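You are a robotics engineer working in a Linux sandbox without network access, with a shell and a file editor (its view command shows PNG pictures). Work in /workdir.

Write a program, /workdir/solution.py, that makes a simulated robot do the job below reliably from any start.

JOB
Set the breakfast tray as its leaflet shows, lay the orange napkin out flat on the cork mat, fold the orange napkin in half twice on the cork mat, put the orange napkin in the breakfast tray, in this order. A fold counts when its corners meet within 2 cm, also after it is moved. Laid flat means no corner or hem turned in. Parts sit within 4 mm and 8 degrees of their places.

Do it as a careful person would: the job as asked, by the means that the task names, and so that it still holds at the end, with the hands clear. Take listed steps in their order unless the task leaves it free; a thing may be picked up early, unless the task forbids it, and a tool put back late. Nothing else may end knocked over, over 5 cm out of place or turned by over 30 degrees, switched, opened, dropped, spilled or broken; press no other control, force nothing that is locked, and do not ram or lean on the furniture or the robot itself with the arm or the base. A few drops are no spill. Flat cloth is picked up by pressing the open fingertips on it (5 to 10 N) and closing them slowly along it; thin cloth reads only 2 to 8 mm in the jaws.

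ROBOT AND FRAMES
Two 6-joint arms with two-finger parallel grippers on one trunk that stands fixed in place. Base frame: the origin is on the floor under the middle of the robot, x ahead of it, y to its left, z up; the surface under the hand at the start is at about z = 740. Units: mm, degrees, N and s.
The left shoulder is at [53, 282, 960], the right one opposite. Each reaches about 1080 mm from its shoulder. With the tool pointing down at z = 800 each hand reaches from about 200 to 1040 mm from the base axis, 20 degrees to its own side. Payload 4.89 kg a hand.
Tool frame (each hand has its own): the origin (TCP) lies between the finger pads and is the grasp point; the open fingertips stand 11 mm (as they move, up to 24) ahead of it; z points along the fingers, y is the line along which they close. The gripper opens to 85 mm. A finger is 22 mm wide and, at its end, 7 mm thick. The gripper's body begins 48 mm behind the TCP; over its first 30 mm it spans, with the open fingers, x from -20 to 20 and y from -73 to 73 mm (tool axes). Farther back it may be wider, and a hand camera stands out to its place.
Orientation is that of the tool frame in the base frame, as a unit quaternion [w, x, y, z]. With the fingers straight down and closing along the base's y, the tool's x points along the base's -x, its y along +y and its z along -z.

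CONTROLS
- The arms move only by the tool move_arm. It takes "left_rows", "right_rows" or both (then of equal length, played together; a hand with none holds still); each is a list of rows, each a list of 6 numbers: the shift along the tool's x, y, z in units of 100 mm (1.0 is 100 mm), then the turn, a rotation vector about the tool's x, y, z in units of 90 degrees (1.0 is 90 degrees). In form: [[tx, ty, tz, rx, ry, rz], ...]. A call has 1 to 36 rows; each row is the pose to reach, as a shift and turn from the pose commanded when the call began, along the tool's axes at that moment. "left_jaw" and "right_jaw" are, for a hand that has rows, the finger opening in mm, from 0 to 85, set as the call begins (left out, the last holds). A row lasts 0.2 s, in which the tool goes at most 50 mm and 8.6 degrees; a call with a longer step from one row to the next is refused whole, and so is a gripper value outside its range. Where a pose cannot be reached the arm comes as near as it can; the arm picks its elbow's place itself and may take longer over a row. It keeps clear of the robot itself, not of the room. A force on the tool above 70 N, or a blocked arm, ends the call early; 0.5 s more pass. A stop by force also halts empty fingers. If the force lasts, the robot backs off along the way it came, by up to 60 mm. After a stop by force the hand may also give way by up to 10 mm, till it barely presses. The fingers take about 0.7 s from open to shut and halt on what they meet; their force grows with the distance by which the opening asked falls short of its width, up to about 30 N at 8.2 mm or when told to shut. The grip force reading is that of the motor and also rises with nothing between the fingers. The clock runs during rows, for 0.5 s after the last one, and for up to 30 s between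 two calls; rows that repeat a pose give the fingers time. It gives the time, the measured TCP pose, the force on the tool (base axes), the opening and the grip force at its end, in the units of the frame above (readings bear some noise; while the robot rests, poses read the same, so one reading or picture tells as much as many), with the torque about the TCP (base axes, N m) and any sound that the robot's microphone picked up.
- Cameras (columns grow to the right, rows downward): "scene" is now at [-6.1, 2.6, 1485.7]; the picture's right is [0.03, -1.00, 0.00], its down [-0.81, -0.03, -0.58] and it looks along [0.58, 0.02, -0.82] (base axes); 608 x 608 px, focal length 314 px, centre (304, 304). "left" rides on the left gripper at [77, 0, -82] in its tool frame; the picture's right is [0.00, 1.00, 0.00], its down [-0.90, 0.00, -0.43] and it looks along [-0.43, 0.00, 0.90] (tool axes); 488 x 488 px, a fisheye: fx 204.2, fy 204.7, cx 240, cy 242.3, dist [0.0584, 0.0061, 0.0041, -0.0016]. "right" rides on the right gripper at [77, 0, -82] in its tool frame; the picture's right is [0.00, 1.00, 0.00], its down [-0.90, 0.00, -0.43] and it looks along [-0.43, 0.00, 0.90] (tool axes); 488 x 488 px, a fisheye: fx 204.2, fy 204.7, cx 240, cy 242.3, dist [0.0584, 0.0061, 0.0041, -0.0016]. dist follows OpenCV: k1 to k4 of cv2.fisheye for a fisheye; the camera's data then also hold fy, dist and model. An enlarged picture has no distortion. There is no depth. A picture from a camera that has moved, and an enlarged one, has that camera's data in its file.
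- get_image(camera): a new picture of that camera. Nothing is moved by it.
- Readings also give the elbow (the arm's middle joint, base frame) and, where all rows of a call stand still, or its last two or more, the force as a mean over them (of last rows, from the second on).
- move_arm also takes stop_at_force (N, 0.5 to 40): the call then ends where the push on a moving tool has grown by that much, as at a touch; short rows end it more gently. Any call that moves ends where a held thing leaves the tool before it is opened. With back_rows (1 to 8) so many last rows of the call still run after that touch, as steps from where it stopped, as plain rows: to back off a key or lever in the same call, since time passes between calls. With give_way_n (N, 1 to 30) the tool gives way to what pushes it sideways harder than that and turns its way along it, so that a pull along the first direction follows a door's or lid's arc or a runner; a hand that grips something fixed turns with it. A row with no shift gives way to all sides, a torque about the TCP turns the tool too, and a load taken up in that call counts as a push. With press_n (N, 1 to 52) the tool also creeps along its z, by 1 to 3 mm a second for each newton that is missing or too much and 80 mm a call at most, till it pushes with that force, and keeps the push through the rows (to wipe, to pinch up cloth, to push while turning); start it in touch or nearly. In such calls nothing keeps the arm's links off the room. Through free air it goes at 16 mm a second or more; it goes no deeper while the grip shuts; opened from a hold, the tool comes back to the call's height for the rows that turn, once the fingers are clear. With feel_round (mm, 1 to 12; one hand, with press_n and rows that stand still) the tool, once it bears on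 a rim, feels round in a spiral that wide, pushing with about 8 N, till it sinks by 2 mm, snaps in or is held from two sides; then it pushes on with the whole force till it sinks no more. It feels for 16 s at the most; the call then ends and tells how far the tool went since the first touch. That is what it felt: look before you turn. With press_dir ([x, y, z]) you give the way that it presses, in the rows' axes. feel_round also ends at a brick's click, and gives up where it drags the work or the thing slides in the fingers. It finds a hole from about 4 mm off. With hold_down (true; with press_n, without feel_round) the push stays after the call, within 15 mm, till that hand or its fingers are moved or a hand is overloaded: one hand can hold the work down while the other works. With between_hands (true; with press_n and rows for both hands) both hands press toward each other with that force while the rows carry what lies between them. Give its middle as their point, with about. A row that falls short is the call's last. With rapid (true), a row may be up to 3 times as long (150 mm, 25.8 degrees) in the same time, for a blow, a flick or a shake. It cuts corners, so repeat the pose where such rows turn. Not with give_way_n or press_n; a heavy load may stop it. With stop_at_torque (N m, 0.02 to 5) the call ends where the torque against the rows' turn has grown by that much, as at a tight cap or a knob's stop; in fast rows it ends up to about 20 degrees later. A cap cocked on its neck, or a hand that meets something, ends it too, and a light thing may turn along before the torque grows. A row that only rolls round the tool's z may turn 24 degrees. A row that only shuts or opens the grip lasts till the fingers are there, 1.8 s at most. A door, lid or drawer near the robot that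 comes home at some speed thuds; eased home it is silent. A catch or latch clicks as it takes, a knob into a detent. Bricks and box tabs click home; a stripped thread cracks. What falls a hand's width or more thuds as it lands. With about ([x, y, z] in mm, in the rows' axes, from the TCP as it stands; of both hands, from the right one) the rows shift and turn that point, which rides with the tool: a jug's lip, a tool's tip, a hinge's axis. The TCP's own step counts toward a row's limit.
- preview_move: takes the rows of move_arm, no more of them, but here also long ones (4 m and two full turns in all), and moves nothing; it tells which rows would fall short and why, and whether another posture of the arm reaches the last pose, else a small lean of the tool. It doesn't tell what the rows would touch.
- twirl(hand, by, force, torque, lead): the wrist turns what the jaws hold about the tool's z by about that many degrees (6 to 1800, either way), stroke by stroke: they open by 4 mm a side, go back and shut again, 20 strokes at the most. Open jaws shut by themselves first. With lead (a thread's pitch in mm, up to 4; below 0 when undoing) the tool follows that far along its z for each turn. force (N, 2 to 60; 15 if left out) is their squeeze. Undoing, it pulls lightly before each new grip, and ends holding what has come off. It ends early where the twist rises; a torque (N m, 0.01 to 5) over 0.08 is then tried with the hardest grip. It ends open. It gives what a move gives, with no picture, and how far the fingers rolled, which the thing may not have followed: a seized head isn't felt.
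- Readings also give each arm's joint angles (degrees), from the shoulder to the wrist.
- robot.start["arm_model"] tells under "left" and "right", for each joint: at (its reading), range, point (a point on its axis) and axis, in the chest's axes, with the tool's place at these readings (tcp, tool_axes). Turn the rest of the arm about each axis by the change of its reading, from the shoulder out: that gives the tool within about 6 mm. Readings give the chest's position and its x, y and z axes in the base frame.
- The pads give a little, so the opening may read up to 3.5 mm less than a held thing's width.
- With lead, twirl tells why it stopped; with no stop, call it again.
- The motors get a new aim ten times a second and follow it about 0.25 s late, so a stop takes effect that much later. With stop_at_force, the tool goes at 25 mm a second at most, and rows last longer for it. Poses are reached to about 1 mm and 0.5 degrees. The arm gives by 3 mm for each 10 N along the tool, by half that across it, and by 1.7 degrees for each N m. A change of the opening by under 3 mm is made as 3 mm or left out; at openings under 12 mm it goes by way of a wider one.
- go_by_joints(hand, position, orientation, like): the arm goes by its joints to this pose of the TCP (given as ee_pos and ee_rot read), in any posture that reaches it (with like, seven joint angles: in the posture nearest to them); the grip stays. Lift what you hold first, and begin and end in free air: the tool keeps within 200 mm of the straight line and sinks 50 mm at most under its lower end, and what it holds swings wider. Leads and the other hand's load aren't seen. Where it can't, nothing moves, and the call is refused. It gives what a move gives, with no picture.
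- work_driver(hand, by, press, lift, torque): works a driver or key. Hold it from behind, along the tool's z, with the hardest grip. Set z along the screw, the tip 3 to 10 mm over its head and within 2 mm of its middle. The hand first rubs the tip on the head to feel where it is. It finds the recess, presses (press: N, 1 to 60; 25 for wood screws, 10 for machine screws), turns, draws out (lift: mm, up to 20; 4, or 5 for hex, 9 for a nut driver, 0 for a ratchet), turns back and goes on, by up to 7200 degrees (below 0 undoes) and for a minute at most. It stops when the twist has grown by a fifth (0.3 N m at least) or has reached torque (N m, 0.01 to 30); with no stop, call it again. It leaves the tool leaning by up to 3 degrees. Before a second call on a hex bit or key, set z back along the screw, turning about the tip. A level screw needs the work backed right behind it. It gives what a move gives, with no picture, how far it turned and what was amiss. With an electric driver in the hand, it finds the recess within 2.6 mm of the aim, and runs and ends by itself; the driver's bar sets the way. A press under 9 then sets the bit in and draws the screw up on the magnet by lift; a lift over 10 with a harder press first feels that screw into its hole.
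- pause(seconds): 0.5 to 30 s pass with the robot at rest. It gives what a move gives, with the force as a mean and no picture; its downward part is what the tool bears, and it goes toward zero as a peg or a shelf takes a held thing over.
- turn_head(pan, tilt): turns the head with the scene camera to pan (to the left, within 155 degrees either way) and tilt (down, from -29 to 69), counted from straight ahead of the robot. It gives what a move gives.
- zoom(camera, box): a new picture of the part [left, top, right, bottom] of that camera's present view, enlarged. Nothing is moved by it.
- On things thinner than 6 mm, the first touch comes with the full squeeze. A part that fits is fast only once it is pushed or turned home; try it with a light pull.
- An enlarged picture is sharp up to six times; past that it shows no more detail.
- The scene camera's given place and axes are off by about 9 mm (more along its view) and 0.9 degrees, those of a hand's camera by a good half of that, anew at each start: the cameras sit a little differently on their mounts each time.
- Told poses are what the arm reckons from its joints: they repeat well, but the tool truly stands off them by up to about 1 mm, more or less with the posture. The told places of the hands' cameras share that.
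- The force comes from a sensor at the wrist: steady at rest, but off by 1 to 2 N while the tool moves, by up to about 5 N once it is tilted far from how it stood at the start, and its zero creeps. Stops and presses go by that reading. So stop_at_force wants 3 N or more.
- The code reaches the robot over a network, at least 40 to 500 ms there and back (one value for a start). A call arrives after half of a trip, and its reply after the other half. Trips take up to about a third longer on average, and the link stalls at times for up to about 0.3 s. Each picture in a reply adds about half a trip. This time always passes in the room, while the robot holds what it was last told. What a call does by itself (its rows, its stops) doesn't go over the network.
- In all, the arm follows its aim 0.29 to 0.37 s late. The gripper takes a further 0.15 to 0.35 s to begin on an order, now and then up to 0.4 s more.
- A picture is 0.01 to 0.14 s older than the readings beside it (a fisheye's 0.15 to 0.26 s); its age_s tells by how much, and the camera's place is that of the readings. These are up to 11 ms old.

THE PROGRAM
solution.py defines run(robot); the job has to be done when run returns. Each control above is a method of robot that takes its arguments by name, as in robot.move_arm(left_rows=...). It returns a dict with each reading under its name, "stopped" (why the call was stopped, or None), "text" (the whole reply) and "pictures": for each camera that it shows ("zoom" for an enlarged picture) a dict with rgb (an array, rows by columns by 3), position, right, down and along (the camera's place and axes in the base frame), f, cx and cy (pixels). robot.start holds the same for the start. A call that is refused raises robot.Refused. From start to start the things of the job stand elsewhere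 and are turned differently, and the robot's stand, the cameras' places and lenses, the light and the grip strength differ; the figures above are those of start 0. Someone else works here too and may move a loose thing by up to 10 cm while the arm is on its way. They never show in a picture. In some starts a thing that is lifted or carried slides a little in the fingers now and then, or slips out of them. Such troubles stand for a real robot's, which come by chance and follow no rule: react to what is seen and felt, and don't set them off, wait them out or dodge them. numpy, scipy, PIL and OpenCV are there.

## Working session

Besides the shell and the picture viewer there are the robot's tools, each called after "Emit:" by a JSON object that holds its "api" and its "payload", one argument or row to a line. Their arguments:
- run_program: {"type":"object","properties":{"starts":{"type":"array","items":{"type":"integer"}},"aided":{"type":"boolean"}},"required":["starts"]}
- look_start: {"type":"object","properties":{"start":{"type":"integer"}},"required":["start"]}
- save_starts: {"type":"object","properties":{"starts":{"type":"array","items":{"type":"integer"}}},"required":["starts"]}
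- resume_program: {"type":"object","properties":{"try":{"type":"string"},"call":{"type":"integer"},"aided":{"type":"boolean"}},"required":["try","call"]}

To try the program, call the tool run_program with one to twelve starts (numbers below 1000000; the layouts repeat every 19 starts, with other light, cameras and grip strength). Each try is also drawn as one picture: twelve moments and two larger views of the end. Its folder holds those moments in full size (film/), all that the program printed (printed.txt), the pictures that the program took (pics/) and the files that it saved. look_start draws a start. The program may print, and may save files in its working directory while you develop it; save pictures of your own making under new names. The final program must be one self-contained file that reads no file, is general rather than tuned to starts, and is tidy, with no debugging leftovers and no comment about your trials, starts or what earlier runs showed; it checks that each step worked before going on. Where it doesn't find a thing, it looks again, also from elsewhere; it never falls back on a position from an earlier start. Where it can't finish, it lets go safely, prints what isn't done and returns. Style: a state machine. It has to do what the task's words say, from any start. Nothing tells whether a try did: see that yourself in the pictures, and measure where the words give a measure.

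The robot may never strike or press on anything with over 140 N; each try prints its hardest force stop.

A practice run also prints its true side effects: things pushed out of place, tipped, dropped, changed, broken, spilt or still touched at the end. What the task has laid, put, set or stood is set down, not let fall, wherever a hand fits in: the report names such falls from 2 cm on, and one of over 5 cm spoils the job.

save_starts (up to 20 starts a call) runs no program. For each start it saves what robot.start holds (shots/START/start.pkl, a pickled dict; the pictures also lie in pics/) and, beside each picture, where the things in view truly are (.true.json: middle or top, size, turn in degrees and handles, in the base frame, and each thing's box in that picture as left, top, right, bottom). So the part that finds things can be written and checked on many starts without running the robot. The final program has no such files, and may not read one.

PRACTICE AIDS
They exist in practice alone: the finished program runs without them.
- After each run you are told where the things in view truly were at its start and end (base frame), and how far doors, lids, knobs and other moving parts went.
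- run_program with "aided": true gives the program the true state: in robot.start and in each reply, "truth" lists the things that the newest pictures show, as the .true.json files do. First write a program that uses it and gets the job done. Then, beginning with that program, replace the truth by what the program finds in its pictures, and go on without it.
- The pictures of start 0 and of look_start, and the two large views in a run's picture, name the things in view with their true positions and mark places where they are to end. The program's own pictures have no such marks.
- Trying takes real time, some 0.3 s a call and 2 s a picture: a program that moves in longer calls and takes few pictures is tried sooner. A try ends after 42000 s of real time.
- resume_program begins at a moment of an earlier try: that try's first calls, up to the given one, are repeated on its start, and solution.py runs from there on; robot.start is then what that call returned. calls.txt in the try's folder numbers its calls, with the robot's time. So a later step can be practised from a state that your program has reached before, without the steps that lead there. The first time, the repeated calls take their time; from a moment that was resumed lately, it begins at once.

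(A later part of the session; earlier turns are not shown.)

```bash
cd /workdir && cat dev/p6_tray.py
```

```text
# ----------------------------------------------------------- state machine

STEPS = ("set the tray", "lay the napkin out flat", "fold the napkin twice", "put the napkin in the tray")
PARK_Z = 1120.0
HOVER_Z = 880.0


class Stuck(Exception):
    """The job cannot be finished."""


class Survey:
    """States that find the mat and the tray. Each state is a method that returns the next one."""

    def __init__(self, body):
        self.body = body
        self.facing = body.readings["head pan, tilt"][0]
        self.mat = self.tray = None
        self.attempts = Counter()
        self.steps_done = 0

    def attempt(self, what, limit):
        """Counts one more go at something, and tells how many came before."""
        if self.attempts[what] >= limit:
            raise Stuck("could not " + what)
        self.attempts[what] += 1
        return self.attempts[what] - 1

    def parking(self, hand):
        angle = 1.5 * self.facing + 22 * SIDE[hand]
        return Pose(at_height(shoulder(hand) + 430 * heading(angle), PARK_Z), tool_down(angle + 18 * SIDE[hand]))

    def find_mat(self):
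        tries = self.attempt("find the cork mat", 5)
        self.body.travel({hand: self.parking(hand) for hand in SIDE}, PARK_Z)
        self.body.turn_head(self.facing + (0, 25, -25, 50, -50)[tries], 48)
        self.mat = find_slab(self.body.look("scene"), MAT_SIZE, 700 * heading(self.facing), self.facing)
        return self.find_tray if self.mat else self.find_mat

    def find_tray(self):
        tries = self.attempt("find the tray", 8)
        over = self.mat.point(-30, (-350, -500, -200, 0)[tries % 4], 1050)
        self.body.travel({"right": camera_over("right", over, self.mat.yaw)}, 1050, jaws=85, settle=1)
        self.tray = find_slab(self.body.look("right"), TRAY_SIZE, over, self.mat.yaw)
        return self.calibrate_cameras if self.tray else self.find_tray

    def calibrate_cameras(self):
        """Finds how the cameras sit on their mounts, from the tray's and the mat's edges."""
        body, mat = self.body, self.mat
        pictures = [("right", body.zoom("right", circle(self.tray.centre, 235)).picture),
                    ("scene", body.zoom("scene", circle(mat.centre, 300)).picture)]
        body.travel({"left": camera_over("left", mat.point(-60, 100, 1060), mat.yaw)}, 1060, jaws=85, settle=2)
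        pictures.append(("left", body.zoom("left", Slab((420, 420, 0), *mat.place).vertices()).picture))
        for turn, z in ((-75, 910), (0, 870), (85, 910)):
            spots = {hand: mat.point(-160, 160 * side) for hand, side in SIDE.items()}
            body.travel({hand: camera_over(hand, at_height(spots[hand], z), mat.yaw + turn) for hand in SIDE},
                        z, jaws=85, settle=2)
            pictures += [(hand, body.zoom(hand, circle(spots[hand], 110)).picture) for hand in SIDE]
        errors, self.mat, self.tray, seen = calibrate(pictures, mat, self.tray)
        body.errors.update(errors)
        return self.choose_part if seen > 0.6 else self.find_mat


class TraySetting(Survey):
    """States that stand the parts in the tray's rack, with the right hand."""

    def __init__(self, body):
        super().__init__(body)
        self.waiting = list(PARTS)
        self.things = []
        self.target = self.width = self.source = self.grip = None

    @property
    def part(self):
        return self.waiting[0]

    def loose(self, kind):
        return [thing.foot for thing in self.things if thing.kind == kind]

    def note(self, seen):
        """Updates where the things stand that are not in the rack yet."""
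        seats = [seat_of(part, self.tray) for part in PARTS if part not in self.waiting]
        for thing in seen:
            if all(norm(level(thing.foot - seat)) > 20 for seat in seats):
                self.forget(thing.foot)
                if thing.kind != "pot":
                    self.things = [old for old in self.things if old.kind != thing.kind]
                self.things.append(thing)

    def forget(self, place):
        self.things = [thing for thing in self.things if norm(level(thing.foot - place)) > 22]

    def missing(self):
        wanted = Counter(part.kind for part in self.waiting)
        return [kind for kind in wanted if len(self.loose(kind)) != wanted[kind]]

    def choose_part(self):
        if not self.waiting:
            return self.find_napkin
        if self.part.kind in self.missing():
            return self.search_parts
        feet = self.loose(self.part.kind)
        self.target = feet[0]
        return self.tell_salt if len(feet) > 1 else self.pick_part

    def search_parts(self):
        """Looks over the tray's surroundings, tile by tile, till everything still needed is found."""
        tries = self.attempt("find the " + self.part.name, 5)
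        ahead, left, z = ((-70, 0, 1020), (-150, -80, 980), (-120, 150, 980))[tries % 3]
        self.body.travel({"right": camera_over("right", self.tray.point(ahead, left, z), self.tray.yaw)},
                         HOVER_Z, jaws=85, settle=2)
        self.things, tiles = [], []
        for tile in ((-180, 130), (-180, -40), (-180, -210), (-30, -240), (-150, 280), (-30, -70), (-30, 100),
                     (0, 270), (120, -240)):
            centre = self.tray.point(*tile)
            tiles.append((self.body.zoom("right", circle(centre + 40 * UP, 115)), centre, 150))
            self.note(find_things(*tiles[-1]))
            if not self.missing():
                break
        if self.part.kind == "egg" and not self.loose("egg"):
            for middle, _ in filter(None, itertools.starmap(find_fallen_egg, tiles)):
                self.target = at_height(middle, TABLE_Z)
                return self.pick_fallen_egg
        return self.choose_part

    def tell_salt(self):
        """Looks at both pots from the side; the paler one holds the salt."""
        self.attempt("tell the salt from the pepper", 8)
        shades = []
        for foot in self.loose("pot"):
            others = [thing.foot for thing in self.things if thing.foot is not foot]

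            def free_view(turn):
                line = foot + np.outer((30, 50, 70), heading(self.tray.yaw + turn))
                return min(45, *(norm((line - other)[:, :2]).min() for other in others))

            side = max((-60, 60, -90, 90, -30, 30), key=free_view)
            eye = at_height(foot + 190 * heading(self.tray.yaw + side), HOVER_Z)
            self.body.travel({"right": camera_over("right", eye, self.tray.yaw - 45 * np.sign(side))},
                             HOVER_Z, jaws=85, settle=1)
            shades.append(paleness(self.body.zoom("right", circle(foot + 25 * UP, 60)), foot))
        self.target = self.loose("pot")[int(np.argmax(shades))]
        return self.pick_part if max(shades) > 1.5 * min(shades) else self.search_parts

    def sight(self, pose, jaws):
        """Goes to the pose and gives (view, the target's mark as seen), or None if it has gone."""
        self.body.travel({"right": pose}, pose.p[2], jaws=jaws, settle=2)
        view = self.body.zoom("right", circle(self.target + 40 * UP, 75))
        seen = find_things(view, self.target, 110)
        foot = nearest(seen, self.part.kind, self.target, 18)
        self.forget(self.target)
        self.note(seen)
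        return None if foot is None else (view, foot + SHAPES[self.part.kind].mark * UP)

    def others(self):
        """The things that the part in work has to keep clear of."""
        seated = [Thing(part.kind, seat_of(part, self.tray)) for part in PARTS
                  if part not in self.waiting and part.hole != self.part.hole]
        return seated + [thing for thing in self.things if norm(level(thing.foot - self.target)) > 22]

    def grip_pose(self, foot, yaw, tilt):
        turn = tool_down(yaw, tilt)
        pads = foot + (self.part.tips + 12) * UP
        return Pose(pads - (tip_length(2 * SHAPES[self.part.kind].radius) - 12) * turn[:, 2], turn)

    def held_at(self, foot):
        """The pose that has the held part upright, with its foot at this place."""
        return Pose(foot + self.grip.p, self.grip.R)

    def choose_grip(self, opening):
        """The heading and tilt at which the hand reaches the target with most room for its fingers."""
        def merit(grip):
            yaw, tilt = grip
            return (min(finger_room(self.target, yaw, opening, self.others(), self.tray), 12)
                    + 100 * all(reaches("right", self.grip_pose(self.target + z * UP, *grip)) for z in (0, 72))
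                    - 0.01 * abs(yaw - self.tray.yaw) + 0.1 * tilt)

        return max(itertools.product(self.tray.yaw + np.arange(-90, 91, 10), range(0, -29, -4)), key=merit)

    def lower(self, pose, speed):
        """Feels its way down to the pose; tells whether it got there."""
        return any(self.body.move({"right": [pose]}, speed, stop_at_force=5)
                   and self.body.pose("right").p[2] < pose.p[2] + 3 for _ in range(2))

    def pick_part(self):
        self.attempt("pick up the " + self.part.name, 8)
        body, shape = self.body, SHAPES[self.part.kind]
        opening = 2 * shape.radius + 14
        first = self.sight(camera_over("right", at_height(self.target, HOVER_Z), self.tray.yaw), 85)
        if first is None:
            return self.choose_part
        self.target = first[1] - shape.mark * UP
        yaw, tilt = self.choose_grip(opening)
        second = self.sight(self.grip_pose(self.target + 72 * UP, yaw, tilt), opening)
        if second is None:
            return self.choose_part
        foot = triangulate([first, second]) - shape.mark * UP
        if not -4 < foot[2] - TABLE_Z < 32 or norm(level(foot - self.target)) > 6:
            return self.choose_part
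        self.source, self.grip = self.grip_pose(foot, yaw, tilt), self.grip_pose(np.zeros(3), self.tray.yaw, tilt)
        return self.carry_part if self.grasp() else self.start_over

    def pick_fallen_egg(self):
        """Takes an egg that lies on its side, and turns it upright in the air."""
        self.attempt("stand the egg up again", 4)
        body, egg = self.body, SHAPES["egg"]
        body.travel({"right": camera_over("right", at_height(self.target, HOVER_Z), self.tray.yaw)},
                    HOVER_Z, jaws=2 * egg.radius + 12, settle=2)
        found = find_fallen_egg(body.zoom("right", circle(self.target + egg.radius * UP, 50)), self.target, 60)
        if found is None:
            return self.search_parts
        middle, blunt = found

        def pose(place, yaw, tilt):
            turn = tool_down(yaw, tilt)
            return Pose(place - turn @ vec(-6, 0, tip_length(2 * egg.radius) - 5), turn)

        outward = bearing(middle - shoulder("right"))
        yaw = max((outward + wrap(blunt + flip - outward) for flip in (0, 180)),
                  key=lambda yaw: reaches("right", pose(middle, yaw, 20)))
        turns = np.linspace((yaw, 20), (self.tray.yaw + 125, -70), 8)
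        self.source, self.grip = pose(middle, *turns[0]), pose(egg.mark * UP, *turns[-1])
        upright = (body.travel({"right": pose(middle + 70 * UP, *turns[0])}, HOVER_Z) and self.grasp()
                   and body.move({"right": [pose(middle + 55 * UP, *turn) for turn in turns]}, 80))
        return self.carry_part if upright else self.start_over

    def grasp(self):
        """Comes down on the part and grips it; tells whether the jaws have found its width."""
        body, width = self.body, 2 * SHAPES[self.part.kind].radius
        if body.move({"right": [Pose(self.source.p + 40 * UP, self.source.R)]}) and self.lower(self.source, 20):
            body.stay(["right"], jaws=width - (5 if self.part.kind == "egg" else 10))
            if abs(body.opening("right") - width) < 3.5:
                self.width = body.opening("right")
                self.forget(self.target)
        return self.holding()

    def holding(self):
        return self.width is not None and self.body.opening("right") > self.width - 2.5

    def let_go(self):
        self.body.stay(["right"], jaws=2 * SHAPES[self.part.kind].radius + 14)
        self.width = None
        self.body.move({"right": [self.body.raised("right", HOVER_Z)]}, speed=120, settle=1)

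    def start_over(self):
        """Puts a part that is still in the hand back where it stood, and looks anew."""
        if self.holding():
            self.body.travel({"right": Pose(self.source.p + 25 * UP, self.source.R)}, HOVER_Z)
            self.lower(self.source, 12)
        self.let_go()
        return self.search_parts

    def convey(self, start, end):
        """Carries the part low over the tray's rim and round the other things; tells whether it got there."""
        others, radius = self.others(), SHAPES[self.part.kind].radius

        def through(via):
            return np.vstack([np.linspace(a, b, int(norm(b - a) / 20) + 2) for a, b in ((start, via), (via, end))])

        def gap(via):
            return room(through(via), others) - radius

        vias = Plan((start + end) / 2, 180, 30).points.reshape(-1, 3)
        via = min(vias, key=lambda via: np.hypot(norm(via - start), norm(via - end)) - 30 * min(gap(via), 15))
        feet = through(via)
        from_rim = np.abs(self.tray.outside_by(feet) + 3) - radius
        feet[:, 2] = np.maximum(end[2], TABLE_Z + (np.interp(from_rim, (20, 45), (38, 18)) if gap(via) > 8 else 95))
        now = self.body.pose("right")
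        way = [Pose(pose.p, between(now, pose, min(k / 12, 1)).R) for k, pose in enumerate(map(self.held_at, feet))]
        return (self.body.move({"right": [self.body.raised("right", way[0].p[2])]}, 50) and self.holding()
                and self.body.move({"right": [*way[1:], self.held_at(end)]}, 150, settle=2) and self.holding())

    def carry_part(self):
        """Stops beside the rack for a fresh look at the tray, then brings the part over its place."""
        lookout = self.tray.point(70, -55, TABLE_Z + 21)
        if not self.convey(self.target, lookout):
            return self.start_over
        rack = np.array([self.tray.point(a, b, TRAY_RIM_Z) for a in (-130, 130) for b in (-180, 20)])
        tray, seen = refine_slab(self.body.zoom("right", rack), self.tray)
        if seen < 0.2:
            self.start_over()
            return self.find_tray
        self.tray = tray
        return self.seat_part if self.convey(lookout, seat_of(self.part, tray) + 30 * UP) else self.start_over

    def enters_hole(self, seat):
        """Steps the part down into the hole's mouth; tells whether it went in without meeting the rim."""
        body = self.body
        body.move({"right": [self.held_at(seat + (RACK_DEPTH + 4) * UP)]}, speed=40, settle=4)
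        free = body.force("right")[2]
        for _ in range(5):
            body.nudge({"right": -1.5 * UP})
            if body.force("right")[2] > free + 2.8:
                return False
        return True

    def seat_part(self):
        seat = seat_of(self.part, self.tray)
        for place in (seat, *circle(seat, 1.5, 6)[[0, 2, 4, 1, 3, 5]]):
            if self.part.kind == "egg" or self.enters_hole(place):
                self.lower(self.held_at(place), 10)
                if self.body.pose("right").p[2] < self.held_at(place).p[2] + (10 if self.part.kind == "egg" else 5.5):
                    self.let_go()
                    return self.check_part
            self.body.nudge({"right": 7 * UP})
        return self.start_over

    def check_part(self):
        seat = seat_of(self.part, self.tray)
        if not stands_at(self.body.zoom("right", circle(seat + 40 * UP, 45)), self.part.kind, seat):
            self.attempt("seat the " + self.part.name, 4)
            self.source = self.held_at(seat + 3 * UP)
            return self.seat_part if self.grasp() else self.start_over
        self.waiting.pop(0)
        return self.choose_part
```

```bash
cd /workdir && cat dev/p4_cloth.py dev/p9_main.py && sed -n 1,250p dev/p7_napkin.py
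```

```text
# ------------------------------------------------------------------ napkin

NAPKIN_SIDE = 292.0

# inward: the bearing that halves the corner's angle; index: its place on the outline.
Corner = namedtuple("Corner", "tip inward angle index", defaults=(180.0, 0))


class Cloth:
    """The napkin's outline on the mat's level, as points 1 mm apart that run anticlockwise."""

    def __init__(self, outline):
        closed = np.vstack([outline, outline[:1]])
        if cv2.contourArea(np.float32(outline[:, :2]), oriented=True) < 0:
            closed = closed[::-1]
        along = np.r_[0, np.cumsum(norm(np.diff(closed, axis=0)))]
        self.outline = np.column_stack([np.interp(np.arange(along[-1]), along, c) for c in closed.T])
        flat = np.float32(self.outline[:, :2])
        moments = cv2.moments(flat)
        self.area = moments["m00"]
        self.centre = vec(moments["m10"] / self.area, moments["m01"] / self.area, outline[0, 2])

    def stretch(self, index, first, last):
        return self.outline[(index + np.linspace(first, last, abs(last - first) + 1).astype(int)) % len(self.outline)]

    def bends(self, span=24):
        """The inner angle at each point of the outline."""
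        before, after = (np.roll(self.outline, k, axis=0) - self.outline for k in (span, -span))
        return (bearing(before) - bearing(after)) % 360

    def corner(self, index):
        tip = self.outline[index]
        sides = [unit(self.stretch(index, 22 * k, 40 * k).mean(0) - self.stretch(index, 4 * k, 22 * k).mean(0))
                 for k in (-1, 1)]
        inward = unit(np.cross(UP, sides[1] - sides[0]))
        near = self.stretch(index, -10, 10)
        tip = tip + inward * ((near - tip) @ inward).min()
        return Corner(tip, bearing(inward), abs(wrap(bearing(sides[0]) - bearing(sides[1]))), index)

    def corners(self, widest=125):
        bends = self.bends()
        sharpest = np.min([np.roll(bends, k) for k in range(-18, 19)], axis=0)
        return [self.corner(index) for index in np.flatnonzero((bends == sharpest) & (bends < widest))]

    def farthest_corner(self, direction):
        """The corner that stands out most that way; sharp ones count as farther."""
        return self.corner(int(np.argmax(self.outline @ direction - 0.4 * np.maximum(self.bends(), 95))))

    def along_from(self, corner, distance):
        """The point of the outline that far on from a corner."""
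        index = (corner.index + int(distance)) % len(self.outline)
        first, *_, last = near = self.stretch(index, -25, 25)
        return Corner(near[10:-10].mean(0), bearing(last - first) + 90, self.bends(32)[index], index)

    def sides_by_hem(self, facing, depth):
        """Both sides' points at a depth from a whole, straight hem that faces roughly that way; or None."""
        turns = facing + np.arange(-60, 61)
        reach = heading(turns) @ self.outline.T
        depths = reach.max(1, keepdims=True) - reach
        best = np.argmax(np.maximum(14 - depths, 0).sum(1))
        hem = depths[best][depths[best] < 14]
        near = depths[best] - np.median(hem) < depth
        ends = [self.along_from(self.corner(index), 0) for index in np.flatnonzero(near != np.roll(near, 1))]
        if len(hem) < 0.65 * NAPKIN_SIDE or len(ends) != 2:
            return None
        square = all(abs(wrap(end.inward - turns[best] - 90, 180.0)) < 22 for end in ends)
        return ends if square and -32 < norm(ends[0].tip - ends[1].tip) - NAPKIN_SIDE < 22 else None

    def frame(self):
        """The corners, in turn, where the straight parts of a four-sided outline would meet."""
        yaw = cv2.minAreaRect(np.float32(self.outline[:, :2]))[2]
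        marks = sorted(int(np.argmax(self.outline @ heading(yaw + turn))) for turn in (45, 135, 225, 315))
        lines = []
        for mark, length in zip(marks, np.diff(marks, append=marks[0] + len(self.outline))):
            side = self.stretch(mark, int(0.12 * length), int(0.88 * length) + 2)
            dx, dy, x, y = cv2.fitLine(np.float32(side[:, :2]), cv2.DIST_L1, 0, 0.01, 0.01).ravel()
            lines.append(vec(-dy, dx, dy * x - dx * y))
        crossings = np.cross(np.roll(lines, 1, axis=0), lines)
        return np.array([at_height(p / (p[2] or 1e-9), self.centre[2]) for p in crossings])

    def gap_to(self, point):
        return norm(self.outline - point).min()

    def measures(self, short, long, bluntness):
        """Whether the outline is a rectangle with sides in these ranges and no corner cut off by more."""
        frame = self.frame()
        lengths = np.sort(norm(frame - np.roll(frame, 1, axis=0)))
        return (short[0] < lengths[0] and lengths[1] < short[1] and long[0] < lengths[2] and lengths[3] < long[1]
                and abs(norm(frame[0] - frame[2]) - norm(frame[1] - frame[3])) < 20
                and max(map(self.gap_to, frame)) < bluntness
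                and self.area > 0.96 * cv2.contourArea(np.float32(frame[:, :2])))

    def edge_near(self, point, inward):
        """The point, shifted along the bearing `inward` onto the outline."""
        nearby = self.outline[np.argsort(norm(self.outline - point))[:40]].mean(0)
        return Corner(point + (nearby - point) @ heading(inward) * heading(inward), inward)

    def middles(self):
        """The middles of the four sides, in turn."""
        tips = [self.outline[np.argmax(self.outline @ (corner - self.centre))] for corner in self.frame()]
        return [self.edge_near((first + last) / 2, bearing(last - first) + 90)
                for first, last in zip(tips, np.roll(tips, -1, axis=0))]

    def side_facing(self, direction):
        return max(self.middles(), key=lambda middle: middle.tip @ direction)

    def corner_facing(self, direction):
        return max(self.frame(), key=lambda corner: corner @ direction)


def find_cloth(view, around, half):
    """The largest orange patch within `half` of a place, or None."""
    plan = Plan(around, half, half / 500)
    mask = view.sample(255 * Colours(view.rgb).mask(-5, 24.5, 0.28), plan.points) > 127
    mask = cv2.morphologyEx(np.uint8(mask), cv2.MORPH_CLOSE, disc(2))
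    found = outlines(cv2.morphologyEx(mask, cv2.MORPH_OPEN, disc(2)))
    if not found or cv2.contourArea(found[0]) * plan.step ** 2 < 400:
        return None
    return Cloth(plan.point(found[0][::4, 0]))



def run(robot):
    job = NapkinServing(Body(robot))
    state = job.find_mat
    try:
        while state:
            state = state()
    except (Stuck, robot.Refused) as trouble:
        print(f"Stopped: {trouble}. Not done: {', '.join(STEPS[job.steps_done:])}.")
    job.stand_clear()

PINCH_OPENING = 52.0
PINCH_FORCE = 7.0

# depth: how far inside the cloth's outline the middle of the open fingers comes down.
# tilt: if the outer finger is tilted down beside the cloth, it sweeps all layers up against the inner one.
Pinch = namedtuple("Pinch", "opening depth tilt")
ON_TOP = Pinch(42.0, 0.0, 0.0)
WIDER = Pinch(54.0, 0.0, 0.0)
TWO_LAYERS = Pinch(42.0, 16.5, 1.5)
FOUR_LAYERS = Pinch(36.0, 14.0, 4.0)

RIDGE = 16.0
EDGE_INSET = 8.0
CORNER_CLEARANCE = 65.0
LONGEST_HANG = 1.18 * NAPKIN_SIDE
RIGHTMOST = -165.0
TABLE_FRONT = -225.0
JUT = 19.0
# The lower fingertip's way under the jutting end: (ahead of the table's edge, above the table's top).
SCOOP = ((-30, 30), (-30, -30), (-3, -30), (-3, -30), (-3, -14), (-6, 0), (-6, 7))
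SCOOP_GAPE = 42.0
# The second fold's way: (share of the span, height per span, share of the hand's first slant).
PAGE_TURN = ((0.03, 0.1, 1), (0.2, 0.29, 0.8), (0.5, 0.38, 0), (0.8, 0.23, -0.7), (0.95, 0.07, -0.7), (1, 0, -0.7))


def beside(edge, inset=EDGE_INSET):
    """The place, just inside an edge, for a pinch that closes along that edge."""
    return Corner(edge.tip + inset * heading(edge.inward), edge.inward + 90)


def turned_to(yaw, closing):
    """The hand's heading nearest to `yaw` at which its fingers close along the bearing `closing`."""
    return yaw + wrap(closing - 90.0 - yaw, 180.0)


def poised(hand, hold, opening, height):
    """The pose that has both fingertips at the same height above a hold."""
    down = leaning(hand, hold, opening, level_tips=True)
    return within_reach(hand, Pose(down.p + 11 * abs(down.R[2, 0]) * UP - height * down.R[:, 2], down.R))


def pinchable(hand, hold, opening, inside):
    """The hold, or the least turned one a little further `inside`, that level fingertips reach; or None."""
    for turn in sorted(range(-90, 91, 10), key=abs):
        option = Hold(hold.tip + opening / 2 * abs(np.sin(np.radians(turn))) * inside, hold.yaw + turn)
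        pose = poised(hand, option, opening, 0)
        if norm(level(pose.p + tip_length(opening) * pose.R[:, 2] - option.tip)) < 3:
            return option
    return None


class ClothHandling(TraySetting):
    """The moves by which the hands watch, pinch, carry and lay the napkin."""

    def __init__(self, body):
        super().__init__(body)
        self.holds = {}

    def effort(self, tips):
        """How awkward it is to have the fingertips at {hand: place}."""
        cost = sum(strain(hand, tip) ** 2 / 50 + 0.01 * norm(tip - shoulder(hand)) for hand, tip in tips.items())
        if len(tips) == 2:
            outward = bearing(sum(unit(tip - shoulder(hand)) for hand, tip in tips.items()))
            cost += 4 * (wrap(bearing(tips["left"] - tips["right"]) - outward - 90) / 45) ** 8
        return cost

    def share_out(self, items, place=lambda item: item):
        """Gives one or two items to the hands that reach their places best."""
        options = [dict(zip(hands, items)) for hands in itertools.permutations(SIDE, len(items))]
        return min(options, key=lambda option: self.effort({hand: place(option[hand]) for hand in option}))

    def best_hand(self, *places):
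        return min((hand for hand in SIDE if hand not in self.holds),
                   key=lambda hand: sum(self.effort({hand: place}) for place in places))

    def approach(self, goals, jaws):
        """Brings hands to their goals, once an idle hand is out of their way."""
        idle = {hand: self.parking(hand) for hand in SIDE if hand not in goals and hand not in self.holds}
        goals = {**idle, **goals}

        def one_by_one():
            return all([self.body.travel({hand: goal}, HOVER_Z, settle=2) for hand, goal in goals.items()])

        return self.body.travel(goals, HOVER_Z, jaws=jaws, settle=2) or one_by_one() or one_by_one()

    def watch(self, around, half):
        """The napkin as a free hand sees it from above, or None."""
        hand = self.best_hand(around)
        eye = around + sum(60 * unit(around - hold.tip) for hold in self.holds.values())
        self.approach({hand: camera_over(hand, at_height(eye, TABLE_Z + 1.2 * half), bearing(eye - shoulder(hand)))}, 85)
        return find_cloth(self.body.zoom(hand, circle(around, half)), around, 1.3 * half)

    def surface(self, point):
        return at_height(point, MAT_Z if self.mat.outside_by(point) < 0
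                         else TRAY_FLOOR_Z if self.tray.outside_by(point) < 0 else TABLE_Z)

    def pinch(self, corners, kind=ON_TOP):
        """Pinches the cloth at {hand: corner}; tells whether every hand has got it."""
        body, opening = self.body, kind.opening
        sweep = opening / 2 if kind.tilt else 0.0

        def hold(hand):
            corner = corners[hand]
            easy = bearing(corner.tip - shoulder(hand))
            partner = {**self.holds, **corners}.get(OTHER[hand])
            if partner:
                camera_away = 0.7 if norm(partner.tip - corner.tip) < 180 else 0.3 * (len(corners) - 1)
                easy += camera_away * wrap(bearing(partner.tip - corner.tip) - easy)
            tip = self.surface(corner.tip + (kind.depth + sweep) * heading(corner.inward))
            return pinchable(hand, Hold(tip, turned_to(easy, corner.inward)), opening, heading(corner.inward - 90))

        def pose(hand, height):
            (place, turn), inward = poised(hand, holds[hand], opening, height), corners[hand].inward
            outer_finger_down = spin(heading(inward - 90), kind.tilt)
            return Pose(place - sweep * heading(inward), outer_finger_down @ turn)

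        holds = {hand: hold(hand) for hand in corners}
        if not (all(holds.values()) and self.approach({hand: pose(hand, 45) for hand in corners}, opening)
                and body.move({hand: [pose(hand, 5)] for hand in corners}, speed=120)):
            return False
        body.stay(corners, 3, press_n=PINCH_FORCE)
        step = {hand: sweep / 3 * heading(corner.inward) for hand, corner in corners.items()}
        for share in (2 / 3, 1 / 3) if sweep else (1 / 3,):
            body.nudge(step, 3, share * opening, press_n=PINCH_FORCE)
        body.nudge(step, 3, 0)
        body.nudge(dict.fromkeys(corners, 14 * UP), 4)
        self.holds.update(holds)
        return self.gripping()

    def seize(self, corners):
        """Pinches, and pinches more widely with a hand that has come up empty."""
        for kind in (ON_TOP, WIDER):
            if self.pinch(corners, kind):
                return True
            self.release([hand for hand in corners if self.body.opening(hand) <= 0.4])
            corners = {hand: corner for hand, corner in corners.items() if hand not in self.holds}
            if not corners:
                break
        return False

    def gripping(self):
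        return all(self.body.opening(hand) > 0.4 for hand in self.holds)

    def carry(self, stages, speed=200.0):
        """Takes the holding hands through [{hand: hold}]; tells whether they still have the cloth."""
        paths = {hand: [] for hand in self.holds}
        for stage in stages:
            count = 1 + int(max(max(norm(stage[hand].tip - hold.tip) / (speed * ROW_SECONDS),
                                    norm(np.subtract(stage[hand][1:], hold[1:])) / ROW_TURN)
                                for hand, hold in self.holds.items()))
            for hand, hold in self.holds.items():
                steps = zip(*(np.linspace(now, then, count + 1) for now, then in zip(hold, stage[hand])))
                paths[hand] += [leaning(hand, Hold(*step)) for step in steps][1:]
            self.holds = dict(stage)
        for _ in range(3):
            if self.body.move(paths, speed=245):
                return self.gripping()
            if not (self.body.felt_slip() and self.gripping()):
                break
            done = np.argmin(sum(norm([pose.p - self.body.pose(hand).p for pose in paths[hand]]) for hand in paths))
            paths = {hand: path[done:] for hand, path in paths.items()}
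        return False

    def lifted(self, height):
        return {hand: hold._replace(tip=at_height(hold.tip, MAT_Z + height)) for hand, hold in self.holds.items()}

    def release(self, hands=SIDE):
        """Opens hands and lifts them off; the last ones to carry the cloth set it down first."""
        body = self.body
        hands = [hand for hand in hands if self.holds.pop(hand, None)]
        drops = {hand: MAT_Z + 50 - body.pose(hand).p[2] for hand in hands if body.opening(hand) > 0.4}
        if not self.holds and any(drop < -10 for drop in drops.values()):
            body.move({hand: [within_reach(hand, body.shifted(hand, drop * UP))] for hand, drop in drops.items()}, 150)
        if hands:
            body.stay(hands, 2, jaws=PINCH_OPENING)
            body.move({hand: [body.raised(hand, HOVER_Z - 50)] for hand in hands}, speed=100)

    def abreast(self, middle, way, width):
        """The places of the holding hands on either side of `middle`, across the bearing `way`."""
        if len(self.holds) == 1:
            return dict.fromkeys(self.holds, middle)
        return self.share_out([middle + side * width / 2 * heading(way + 90.0) for side in (-1, 1)])

    def lay_effort(self, tail, way, width, length, drag):
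        ends = self.abreast(tail + length * heading(way), way, width)
        starts = {hand: tip + (length + 15) * UP - (length + drag) * heading(way) for hand, tip in ends.items()}
        local = self.mat.local(np.array([*ends.values(), *starts.values()]))
        astray = np.maximum(np.maximum((-195, RIGHTMOST) - local, local - (210, 400)), 0)
        return self.effort(ends) + self.effort(starts) / 2 + np.sum(astray ** 2) / 10

    def plan_lay(self, width, length, drag, worker, turns):
        """Where to leave the cloth's tail for the worker hand, and which way to draw it."""
        def cost(option):
            tail, way = option
            ends = self.abreast(tail + length * heading(way), way, width)
            tails = tail + np.outer((-30, 110), heading(way))
            widest = self.mat.local(tail + 0.5 * length * heading(way))
            return (self.lay_effort(tail, way, width, length, drag)
                    + 3 * self.effort({**ends, worker: (tail + ends.get(worker, tail)) / 2})
                    + 0.05 * norm(tail - self.mat.centre)
                    + 5 * np.maximum(self.mat.outside_by(tails), 0).sum() + np.sum(np.minimum(widest + 50, 0) ** 2) / 5)

        spots = itertools.product(range(-120, 151, 30), repeat=2)
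        return min(((self.mat.point(*spot, MAT_Z), self.mat.yaw + turn)
                    for spot in spots for turn in turns), key=cost)

    def tauten(self):
        """Draws the hands apart till they feel the cloth between them; tells how much width that gained."""
        apart = unit(self.holds["left"].tip - self.holds["right"].tip)

        def wider(by):
            return {hand: hold._replace(tip=hold.tip + by / 2 * SIDE[hand] * apart) for hand, hold in self.holds.items()}

        def span():
            return (self.body.fingertips("left") - self.body.fingertips("right")) @ apart

        before = span()
        self.body.move({hand: [leaning(hand, hold)] for hand, hold in wider(130).items()}, speed=10, stop_at_force=3.5)
        gain = span() - before - 5
        self.holds = wider(gain)
        return gain

    def lay(self, tail, way, width, length, drag, slack=False, flap=0.0, sides=None):
        """Lets the held cloth hang free, then draws it along `way` while lowering it.

        A flap that hangs in front of the hands is kept off the table till the end.
        `sides` may tell in which direction from the middle each hand is to be.
        """
        def stages(*path):
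            return [{hand: self.holds[hand]._replace(tip=tail + ahead * heading(way) + width / 2 * side + height * UP,
                                                     yaw=yaws[hand])
                     for hand, side in sides.items()} for ahead, height in path]

        head = tail + length * heading(way)
        sides = sides or {hand: unit(tip - head) for hand, tip in self.abreast(head, way, width).items()}
        if len(sides) == 1:
            yaws = {hand: turned_to(bearing(head - shoulder(hand)), way) for hand in sides}
        else:
            turn = wrap(bearing(sides["left"]) - bearing(self.holds["left"].tip - self.holds["right"].tip))
            yaws = {hand: hold.yaw + turn for hand, hold in self.holds.items()}
        hanging, touching = (-drag, length + 20), (55 - drag, length - 25)
        if not (self.carry([self.lifted(0.7 * length)]) and self.carry(stages(hanging) * 5)):
            return False
        if slack:
            width += self.tauten()
            rightmost = self.mat.local(head + width / 2 * sides["right"])[1]
            tail = tail + max(RIGHTMOST - rightmost, 0) * self.mat.left
        return (self.carry(stages(hanging, hanging, touching, (length + 35 - drag, 25 + flap)), 130)
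                and self.carry(stages((length - 15, 15 + flap), (length, 6), (length, 6)), 80))
```

```bash
cd /workdir && sed -n 250,560p dev/p7_napkin.py
```

```text
                and self.carry(stages((length - 15, 15 + flap), (length, 6), (length, 6)), 80))


class NapkinSpreading(ClothHandling):
    """States that lay the napkin out flat on the mat. They pinch clear of its corners, which would stay creased."""

    def __init__(self, body):
        super().__init__(body)
        self.cloth = self.expected = self.tail = self.worker = self.length = None
        self.spreadings = 0

    def find_napkin(self):
        tries = self.attempt("find the napkin", 8)
        self.steps_done = 1
        self.release()
        cloth = self.watch(self.mat.point(0, (280, 0, -300, 450)[tries % 4], MAT_Z), 300)
        if cloth is None:
            return self.find_napkin
        self.expected = cloth.centre
        return self.inspect_napkin

    def near_sides(self):
        return self.cloth.sides_by_hem(self.mat.yaw + 180, CORNER_CLEARANCE)

    def inspect_napkin(self):
        self.attempt("lay the napkin out flat", 30)
        self.steps_done = 1
        self.release()
        self.cloth = cloth = self.watch(self.expected, 250)
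        if cloth is None:
            return self.find_napkin
        self.expected, moved = cloth.centre, norm(cloth.centre - self.expected)
        if moved > 80:
            return self.inspect_napkin
        whole = (NAPKIN_SIDE - 15, NAPKIN_SIDE + 15)
        if cloth.measures(whole, whole, np.interp(self.spreadings, (1, 4), (15, 27))):
            return self.fold_once if self.mat.outside_by(cloth.outline).max() < -3 else self.slide_back
        if self.near_sides():
            return self.take_sides
        if cloth.area < 0.35 * NAPKIN_SIDE ** 2 or not cloth.corners():
            return self.take_heap
        self.tail = min(cloth.corners(), key=lambda tail: 2 * abs(tail.angle - 90) - norm(tail.tip - cloth.centre))
        return self.take_edge

    def regroup(self):
        """Goes on with a hand that still has the napkin, if there is one."""
        holders = [hand for hand in self.holds if self.body.opening(hand) > 0.4]
        self.release(set(SIDE) - set(holders[:1]))
        self.approach({}, 85)
        self.length = LONGEST_HANG
        return self.draw_out if holders else self.inspect_napkin

    def take_heap(self):
        self.length = 0.9 * NAPKIN_SIDE
        hand = self.best_hand(self.cloth.centre)
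        middle = Corner(self.cloth.centre, bearing(self.cloth.centre - shoulder(hand)) + 90)
        return self.draw_out if self.seize({hand: middle}) else self.inspect_napkin

    def draw_out(self):
        """Hangs the napkin from one hand and lays it out long; a corner ends up as its tail."""
        (holder,), (self.worker,) = self.holds, set(SIDE) - set(self.holds)
        tail, way = self.plan_lay(0, self.length, 140, self.worker, range(0, 360, 15))
        self.expected = tail + 0.55 * self.length * heading(way)
        self.cloth = self.lay(tail, way, 0, self.length, 140) and self.watch(tail + 100 * heading(way), 200)
        if self.cloth:
            reach = norm(self.holds[holder].tip - self.cloth.outline).max()
            if reach < 0.91 * NAPKIN_SIDE:
                self.release()
            if reach < NAPKIN_SIDE / 2:
                self.cloth = self.watch(self.cloth.centre, 200)
        if not self.cloth:
            return self.inspect_napkin
        self.tail = self.cloth.farthest_corner(-heading(way))
        return self.take_edge

    def take_edge(self):
        """Pinches the straighter of the two edges that meet at the tail; a tight bundle is taken nearer its tip."""
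        tries = self.attempt("get hold of an edge of the napkin", 24)
        self.length = LONGEST_HANG
        self.worker = self.best_hand(self.tail.tip, self.mat.point(0, 300))
        clearance = CORNER_CLEARANCE if self.cloth.area > 0.22 * NAPKIN_SIDE ** 2 else CORNER_CLEARANCE / 2
        edges = [self.cloth.along_from(self.tail, way * clearance) for way in (-1, 1)]
        edge, other = sorted(edges, key=lambda edge: abs(edge.angle - 180) - norm(edge.tip - self.tail.tip)
                             - 0.1 * edge.tip @ self.mat.ahead + 50 * (abs(self.mat.outside_by(edge.tip)) < 30))
        if not self.seize({self.worker: beside(edge, 13 + 6 * (tries % 3 == 2))}):
            return self.regroup if tries % 2 else self.inspect_napkin
        if (edge.tip - other.tip) @ self.mat.ahead > 0:
            self.worker = OTHER[self.worker]
        return self.lay_across if len(self.holds) == 2 else self.draw_out

    def lay_across(self):
        """Stretches the napkin between both hands, and lays it down with its tail toward the robot."""
        width, length = norm(level(self.holds["left"].tip - self.holds["right"].tip)) - 20, 0.8 * NAPKIN_SIDE
        tail, way = self.plan_lay(width, length, 70, self.worker, range(-45, 46, 15))
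        if not self.lay(tail, way, width, length, 70, slack=True):
            return self.regroup
        self.expected = (self.holds["left"].tip + self.holds["right"].tip - length * heading(way)) / 2 - 6 * UP
        self.release([self.worker])
        self.cloth = self.watch(self.expected, 230)
        if not self.cloth or self.near_sides():
            return self.inspect_napkin
        self.tail = self.cloth.farthest_corner(-heading(way - 25 * SIDE[self.worker]))
        return self.take_next_edge

    def take_next_edge(self):
        """Moves the free hand on to the edge on its own side of the tail; now and then it starts afresh."""
        if self.attempt("work along the napkin's edges", 32) % 4 == 3:
            return self.regroup
        hand, self.worker = self.worker, OTHER[self.worker]
        edge = self.cloth.along_from(self.tail, -SIDE[hand] * CORNER_CLEARANCE)
        return self.lay_across if self.seize({hand: beside(edge, 10)}) else self.regroup

    def take_sides(self):
        grips = self.share_out([beside(edge) for edge in self.near_sides()], lambda grip: grip.tip)
        return self.spread if self.seize(grips) else self.inspect_napkin

    def spread(self):
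        """Lays the napkin toward the robot, so that the flap in front of the hands unfolds over the table's edge."""
        length = NAPKIN_SIDE - CORNER_CLEARANCE - RIDGE
        width = norm(self.holds["left"].tip - self.holds["right"].tip) - 8
        tail = self.mat.point(TABLE_FRONT - 30 + length, 0, MAT_Z)
        self.expected = self.mat.point(-80, 0, MAT_Z)
        if not self.lay(tail, self.mat.yaw + 180, width, length, 90, slack=True, flap=40):
            return self.regroup
        self.release(self.share_out([self.mat.point(100, 0, MAT_Z)]))
        self.cloth = self.watch(self.expected, 220)
        if not self.cloth or self.cloth.area < 0.5 * NAPKIN_SIDE ** 2:
            return self.regroup
        self.release()
        self.spreadings += 1
        return self.slide_back

    def slide_back(self):
        """Presses on the napkin near its far hem, and slides it to the middle of the mat."""
        body = self.body
        hem = self.cloth.side_facing(self.mat.ahead)
        start, end = hem.tip - 40 * self.mat.ahead, self.mat.point(NAPKIN_SIDE / 2 - 40, 0, MAT_Z)
        hand = self.best_hand(start, end)
        hold = Hold(start, self.mat.yaw)
        last = poised(hand, hold._replace(tip=end), 85, 3)
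        first = Pose(last.p + start - end, last.R)
        if self.approach({hand: Pose(first.p + 40 * UP, first.R)}, 85) and body.move({hand: [first]}, 120):
            body.stay([hand], 2, press_n=4)
            body.nudge({hand: end - start}, 16, press_n=4)
            body.nudge({hand: 30 * UP}, 2)
        self.expected = self.mat.point(0, 0, MAT_Z)
        return self.inspect_napkin


class NapkinServing(NapkinSpreading):
    """States that fold the napkin and put it in the tray."""

    def __init__(self, body):
        super().__init__(body)
        self.closed_side = None
        self.bite = self.grips_tried = 0

    def scoop_hold(self, left, slant, ahead, up, opening):
        """The hand, and the slanted hold that has its lower fingertip this far from the table's edge."""
        tip = self.mat.point(TABLE_FRONT + ahead, left, TABLE_Z + up)
        hand = self.best_hand(self.mat.point(200, left))
        yaw = turned_to(bearing(tip - shoulder(hand)), self.mat.yaw)
        across = spin(self.mat.left, -slant) @ self.mat.ahead
        return hand, Hold(tip + opening / 2 * across, yaw, slant * np.sign(wrap(self.mat.yaw - yaw)))

    def scoop_way(self, left, slant):
        """The hand, its opening, and the poses that take its lower finger under the jutting end."""
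        opening = SCOOP_GAPE / np.sin(np.radians(slant))
        holds = [self.scoop_hold(left, slant, *place, opening) for place in SCOOP]
        return holds[0][0], opening, [leaning(*hold, opening) for hold in holds]

    def scoop_slant(self, left):
        """The greatest slant for which the trunk leaves room; 0 if there is none."""
        for slant in range(55, 33, -3):
            hand, _, poses = self.scoop_way(left, slant)
            if all(clear_of_trunk(hand, pose) for pose in poses):
                return slant
        return 0

    def plan_strip(self):
        """Where to lay the napkin once folded: if the trunk leaves room, with one end over the table's edge."""
        left = max((0, -20, -40), key=lambda left: self.scoop_slant(left + 15))
        return self.mat.point(TABLE_FRONT - JUT + NAPKIN_SIDE / 2 if self.scoop_slant(left + 15) else 0, left, MAT_Z)

    def fold_once(self):
        """Pinches up both ends of the fold line, and lays the two hanging halves down on each other."""
        self.steps_done, self.grips_tried = 2, -1
        mat, half = self.mat, NAPKIN_SIDE / 2
        far = self.best_hand(mat.point(half, 0))
        sides = {far: mat.ahead, OTHER[far]: -mat.ahead}
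        edges = {hand: beside(self.cloth.side_facing(side)) for hand, side in sides.items()}
        self.expected, width = self.plan_strip(), norm(edges["left"].tip - edges["right"].tip)
        if not self.pinch(edges):
            return self.inspect_napkin
        laid = self.lay(self.expected + half / 2 * mat.left, mat.yaw - 90, width, half - RIDGE, 70, sides=sides)
        return self.check_strip if laid else self.regroup

    def check_strip(self):
        self.release()
        self.cloth, half = self.watch(self.expected, 210), NAPKIN_SIDE / 2
        self.grips_tried += 1
        if not (self.grips_tried < 3 and self.cloth
                and self.cloth.measures((half - 11, half + 11), (NAPKIN_SIDE - 18, NAPKIN_SIDE + 18), 20)):
            return self.inspect_napkin
        return self.scoop_end if self.jut() > 5 else self.sweep_end

    def strip_end(self, sign):
        """The place to hold at the strip's far (1) or near (-1) end."""
        crease = self.cloth.corner_facing(sign * self.mat.ahead - self.mat.left)
        return self.cloth.edge_near(crease + 82 * self.mat.left, bearing(-sign * self.mat.ahead))

    def jut(self):
        return TABLE_FRONT + NAPKIN_SIDE - self.mat.local(self.strip_end(1).tip)[0]

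    def scoop_end(self):
        """Brings a finger up under the end that juts over the table's edge, and grips both layers flat."""
        body, left = self.body, self.mat.local(self.strip_end(-1).tip)[1]
        slant = max(self.scoop_slant(left) - 7 * self.grips_tried, 31)
        hand, opening, (above, *way_in) = self.scoop_way(left, slant)
        if not (self.approach({hand: above}, opening) and body.move({hand: way_in}, 60, settle=1)):
            return self.check_strip
        for narrower in np.linspace(opening, 20, 4)[1:]:
            _, hold = self.scoop_hold(left, slant, *SCOOP[-1], narrower)
            body.move({hand: [body.pose(hand), leaning(hand, hold, narrower)]}, 15, narrower)
        body.stay([hand], jaws=0)
        self.holds[hand], self.bite = hold, self.jut()
        return self.fold_twice if self.gripping() else self.check_strip

    def sweep_end(self):
        """Sweeps up an end that lies on the mat."""
        end, self.bite = self.strip_end(-1), TWO_LAYERS.depth + TWO_LAYERS.opening / 2
        hand = self.best_hand(end.tip, self.strip_end(1).tip)
        return self.fold_twice if self.pinch({hand: end}, TWO_LAYERS) else self.check_strip

    def fold_twice(self):
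        """Turns the held end of the strip over onto the other end."""
        (hand, (start, yaw, slant)), = self.holds.items()
        ahead, far_end = self.mat.ahead, self.strip_end(1).tip
        open_corner = self.cloth.farthest_corner(ahead + 0.6 * self.mat.left).tip
        span = ((open_corner - start) @ ahead - self.bite) * ahead + 5 * self.mat.left
        holds = [Hold(at_height(start + share * span, MAT_Z + 12 + rise * norm(span)), yaw, tilt * slant)
                 for share, rise, tilt in PAGE_TURN]
        if self.carry([{hand: hold} for hold in holds], 100):
            self.body.stay([hand], jaws=20)
            self.body.move({hand: [leaning(hand, holds[-1]._replace(tip=holds[-1].tip + 12 * (ahead + UP)))]}, 30)
        self.release()
        self.expected, self.closed_side = far_end - NAPKIN_SIDE / 4 * ahead, heading(self.mat.yaw - 135)
        self.cloth = self.watch(self.expected, 160)
        return self.check_tray if self.is_square() else self.inspect_napkin

    def is_square(self):
        side = (NAPKIN_SIDE / 2 - 12, NAPKIN_SIDE / 2 + 14)
        return self.cloth is not None and self.cloth.measures(side, side, 16)

    def check_tray(self):
        """Makes sure where the tray stands now."""
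        self.attempt("find the tray again", 3)
        self.steps_done = 3
        self.approach({"right": camera_over("right", self.tray.point(-30, 30, 1050), self.tray.yaw)}, 85)
        rough = find_slab(self.body.look("right"), TRAY_SIZE, self.tray.centre, self.tray.yaw)
        view = self.body.zoom("right", circle(self.tray.centre, 250))
        tray, seen = max((refine_slab(view, guess) for guess in (self.tray, rough) if guess), key=lambda fit: fit[1])
        if seen < 0.3:
            return self.check_tray
        self.tray = tray
        return self.serve

    def serve(self):
        """Draws the folded napkin by its closed corner, low over the rim and into the tray."""
        self.attempt("put the napkin in the tray", 6)
        corner = self.cloth.corner_facing(self.closed_side)
        way, goal, lead = bearing(corner - self.cloth.centre), self.tray.point(0, 38, TRAY_FLOOR_Z), 68.0
        if self.pinch({"right": Corner(corner, way + 180)}, FOUR_LAYERS):
            stages = [self.lifted(20)]
            tip, yaw, _ = self.holds["right"]
            while norm(goal - tip + lead * heading(way)) > 110 and len(stages) < 25:
                turn = np.clip(wrap(bearing(goal - tip) - way), -20, 20)
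                way, yaw = way + turn, yaw + turn
                tip = at_height(tip + 30 * heading(way), MAT_Z + 45)
                stages.append({"right": Hold(tip, yaw)})
            stages += [{"right": Hold(goal + share * lead * heading(way) + height * UP, yaw)}
                       for share, height in ((0.3, 35), (1, 10))][len(stages) == 1:]
            self.carry(stages, 80)
            self.closed_side = heading(way + wrap(yaw_of(self.body.pose("right")) - yaw))
            self.expected = at_height(self.body.fingertips("right") - lead * self.closed_side, TRAY_FLOOR_Z)
        self.release()
        return self.check_served

    def check_served(self):
        self.cloth = self.watch(self.expected, 160)
        if not self.is_square():
            return self.inspect_napkin
        if self.tray.outside_by(self.cloth.outline).max() > 0:
            return self.serve
        self.steps_done = 4
        return None

    def stand_clear(self):
        """Sets down whatever the hands hold, and takes them away from the work."""
        self.release()
        if self.holding():
            self.start_over()
        self.approach({}, 85)
```

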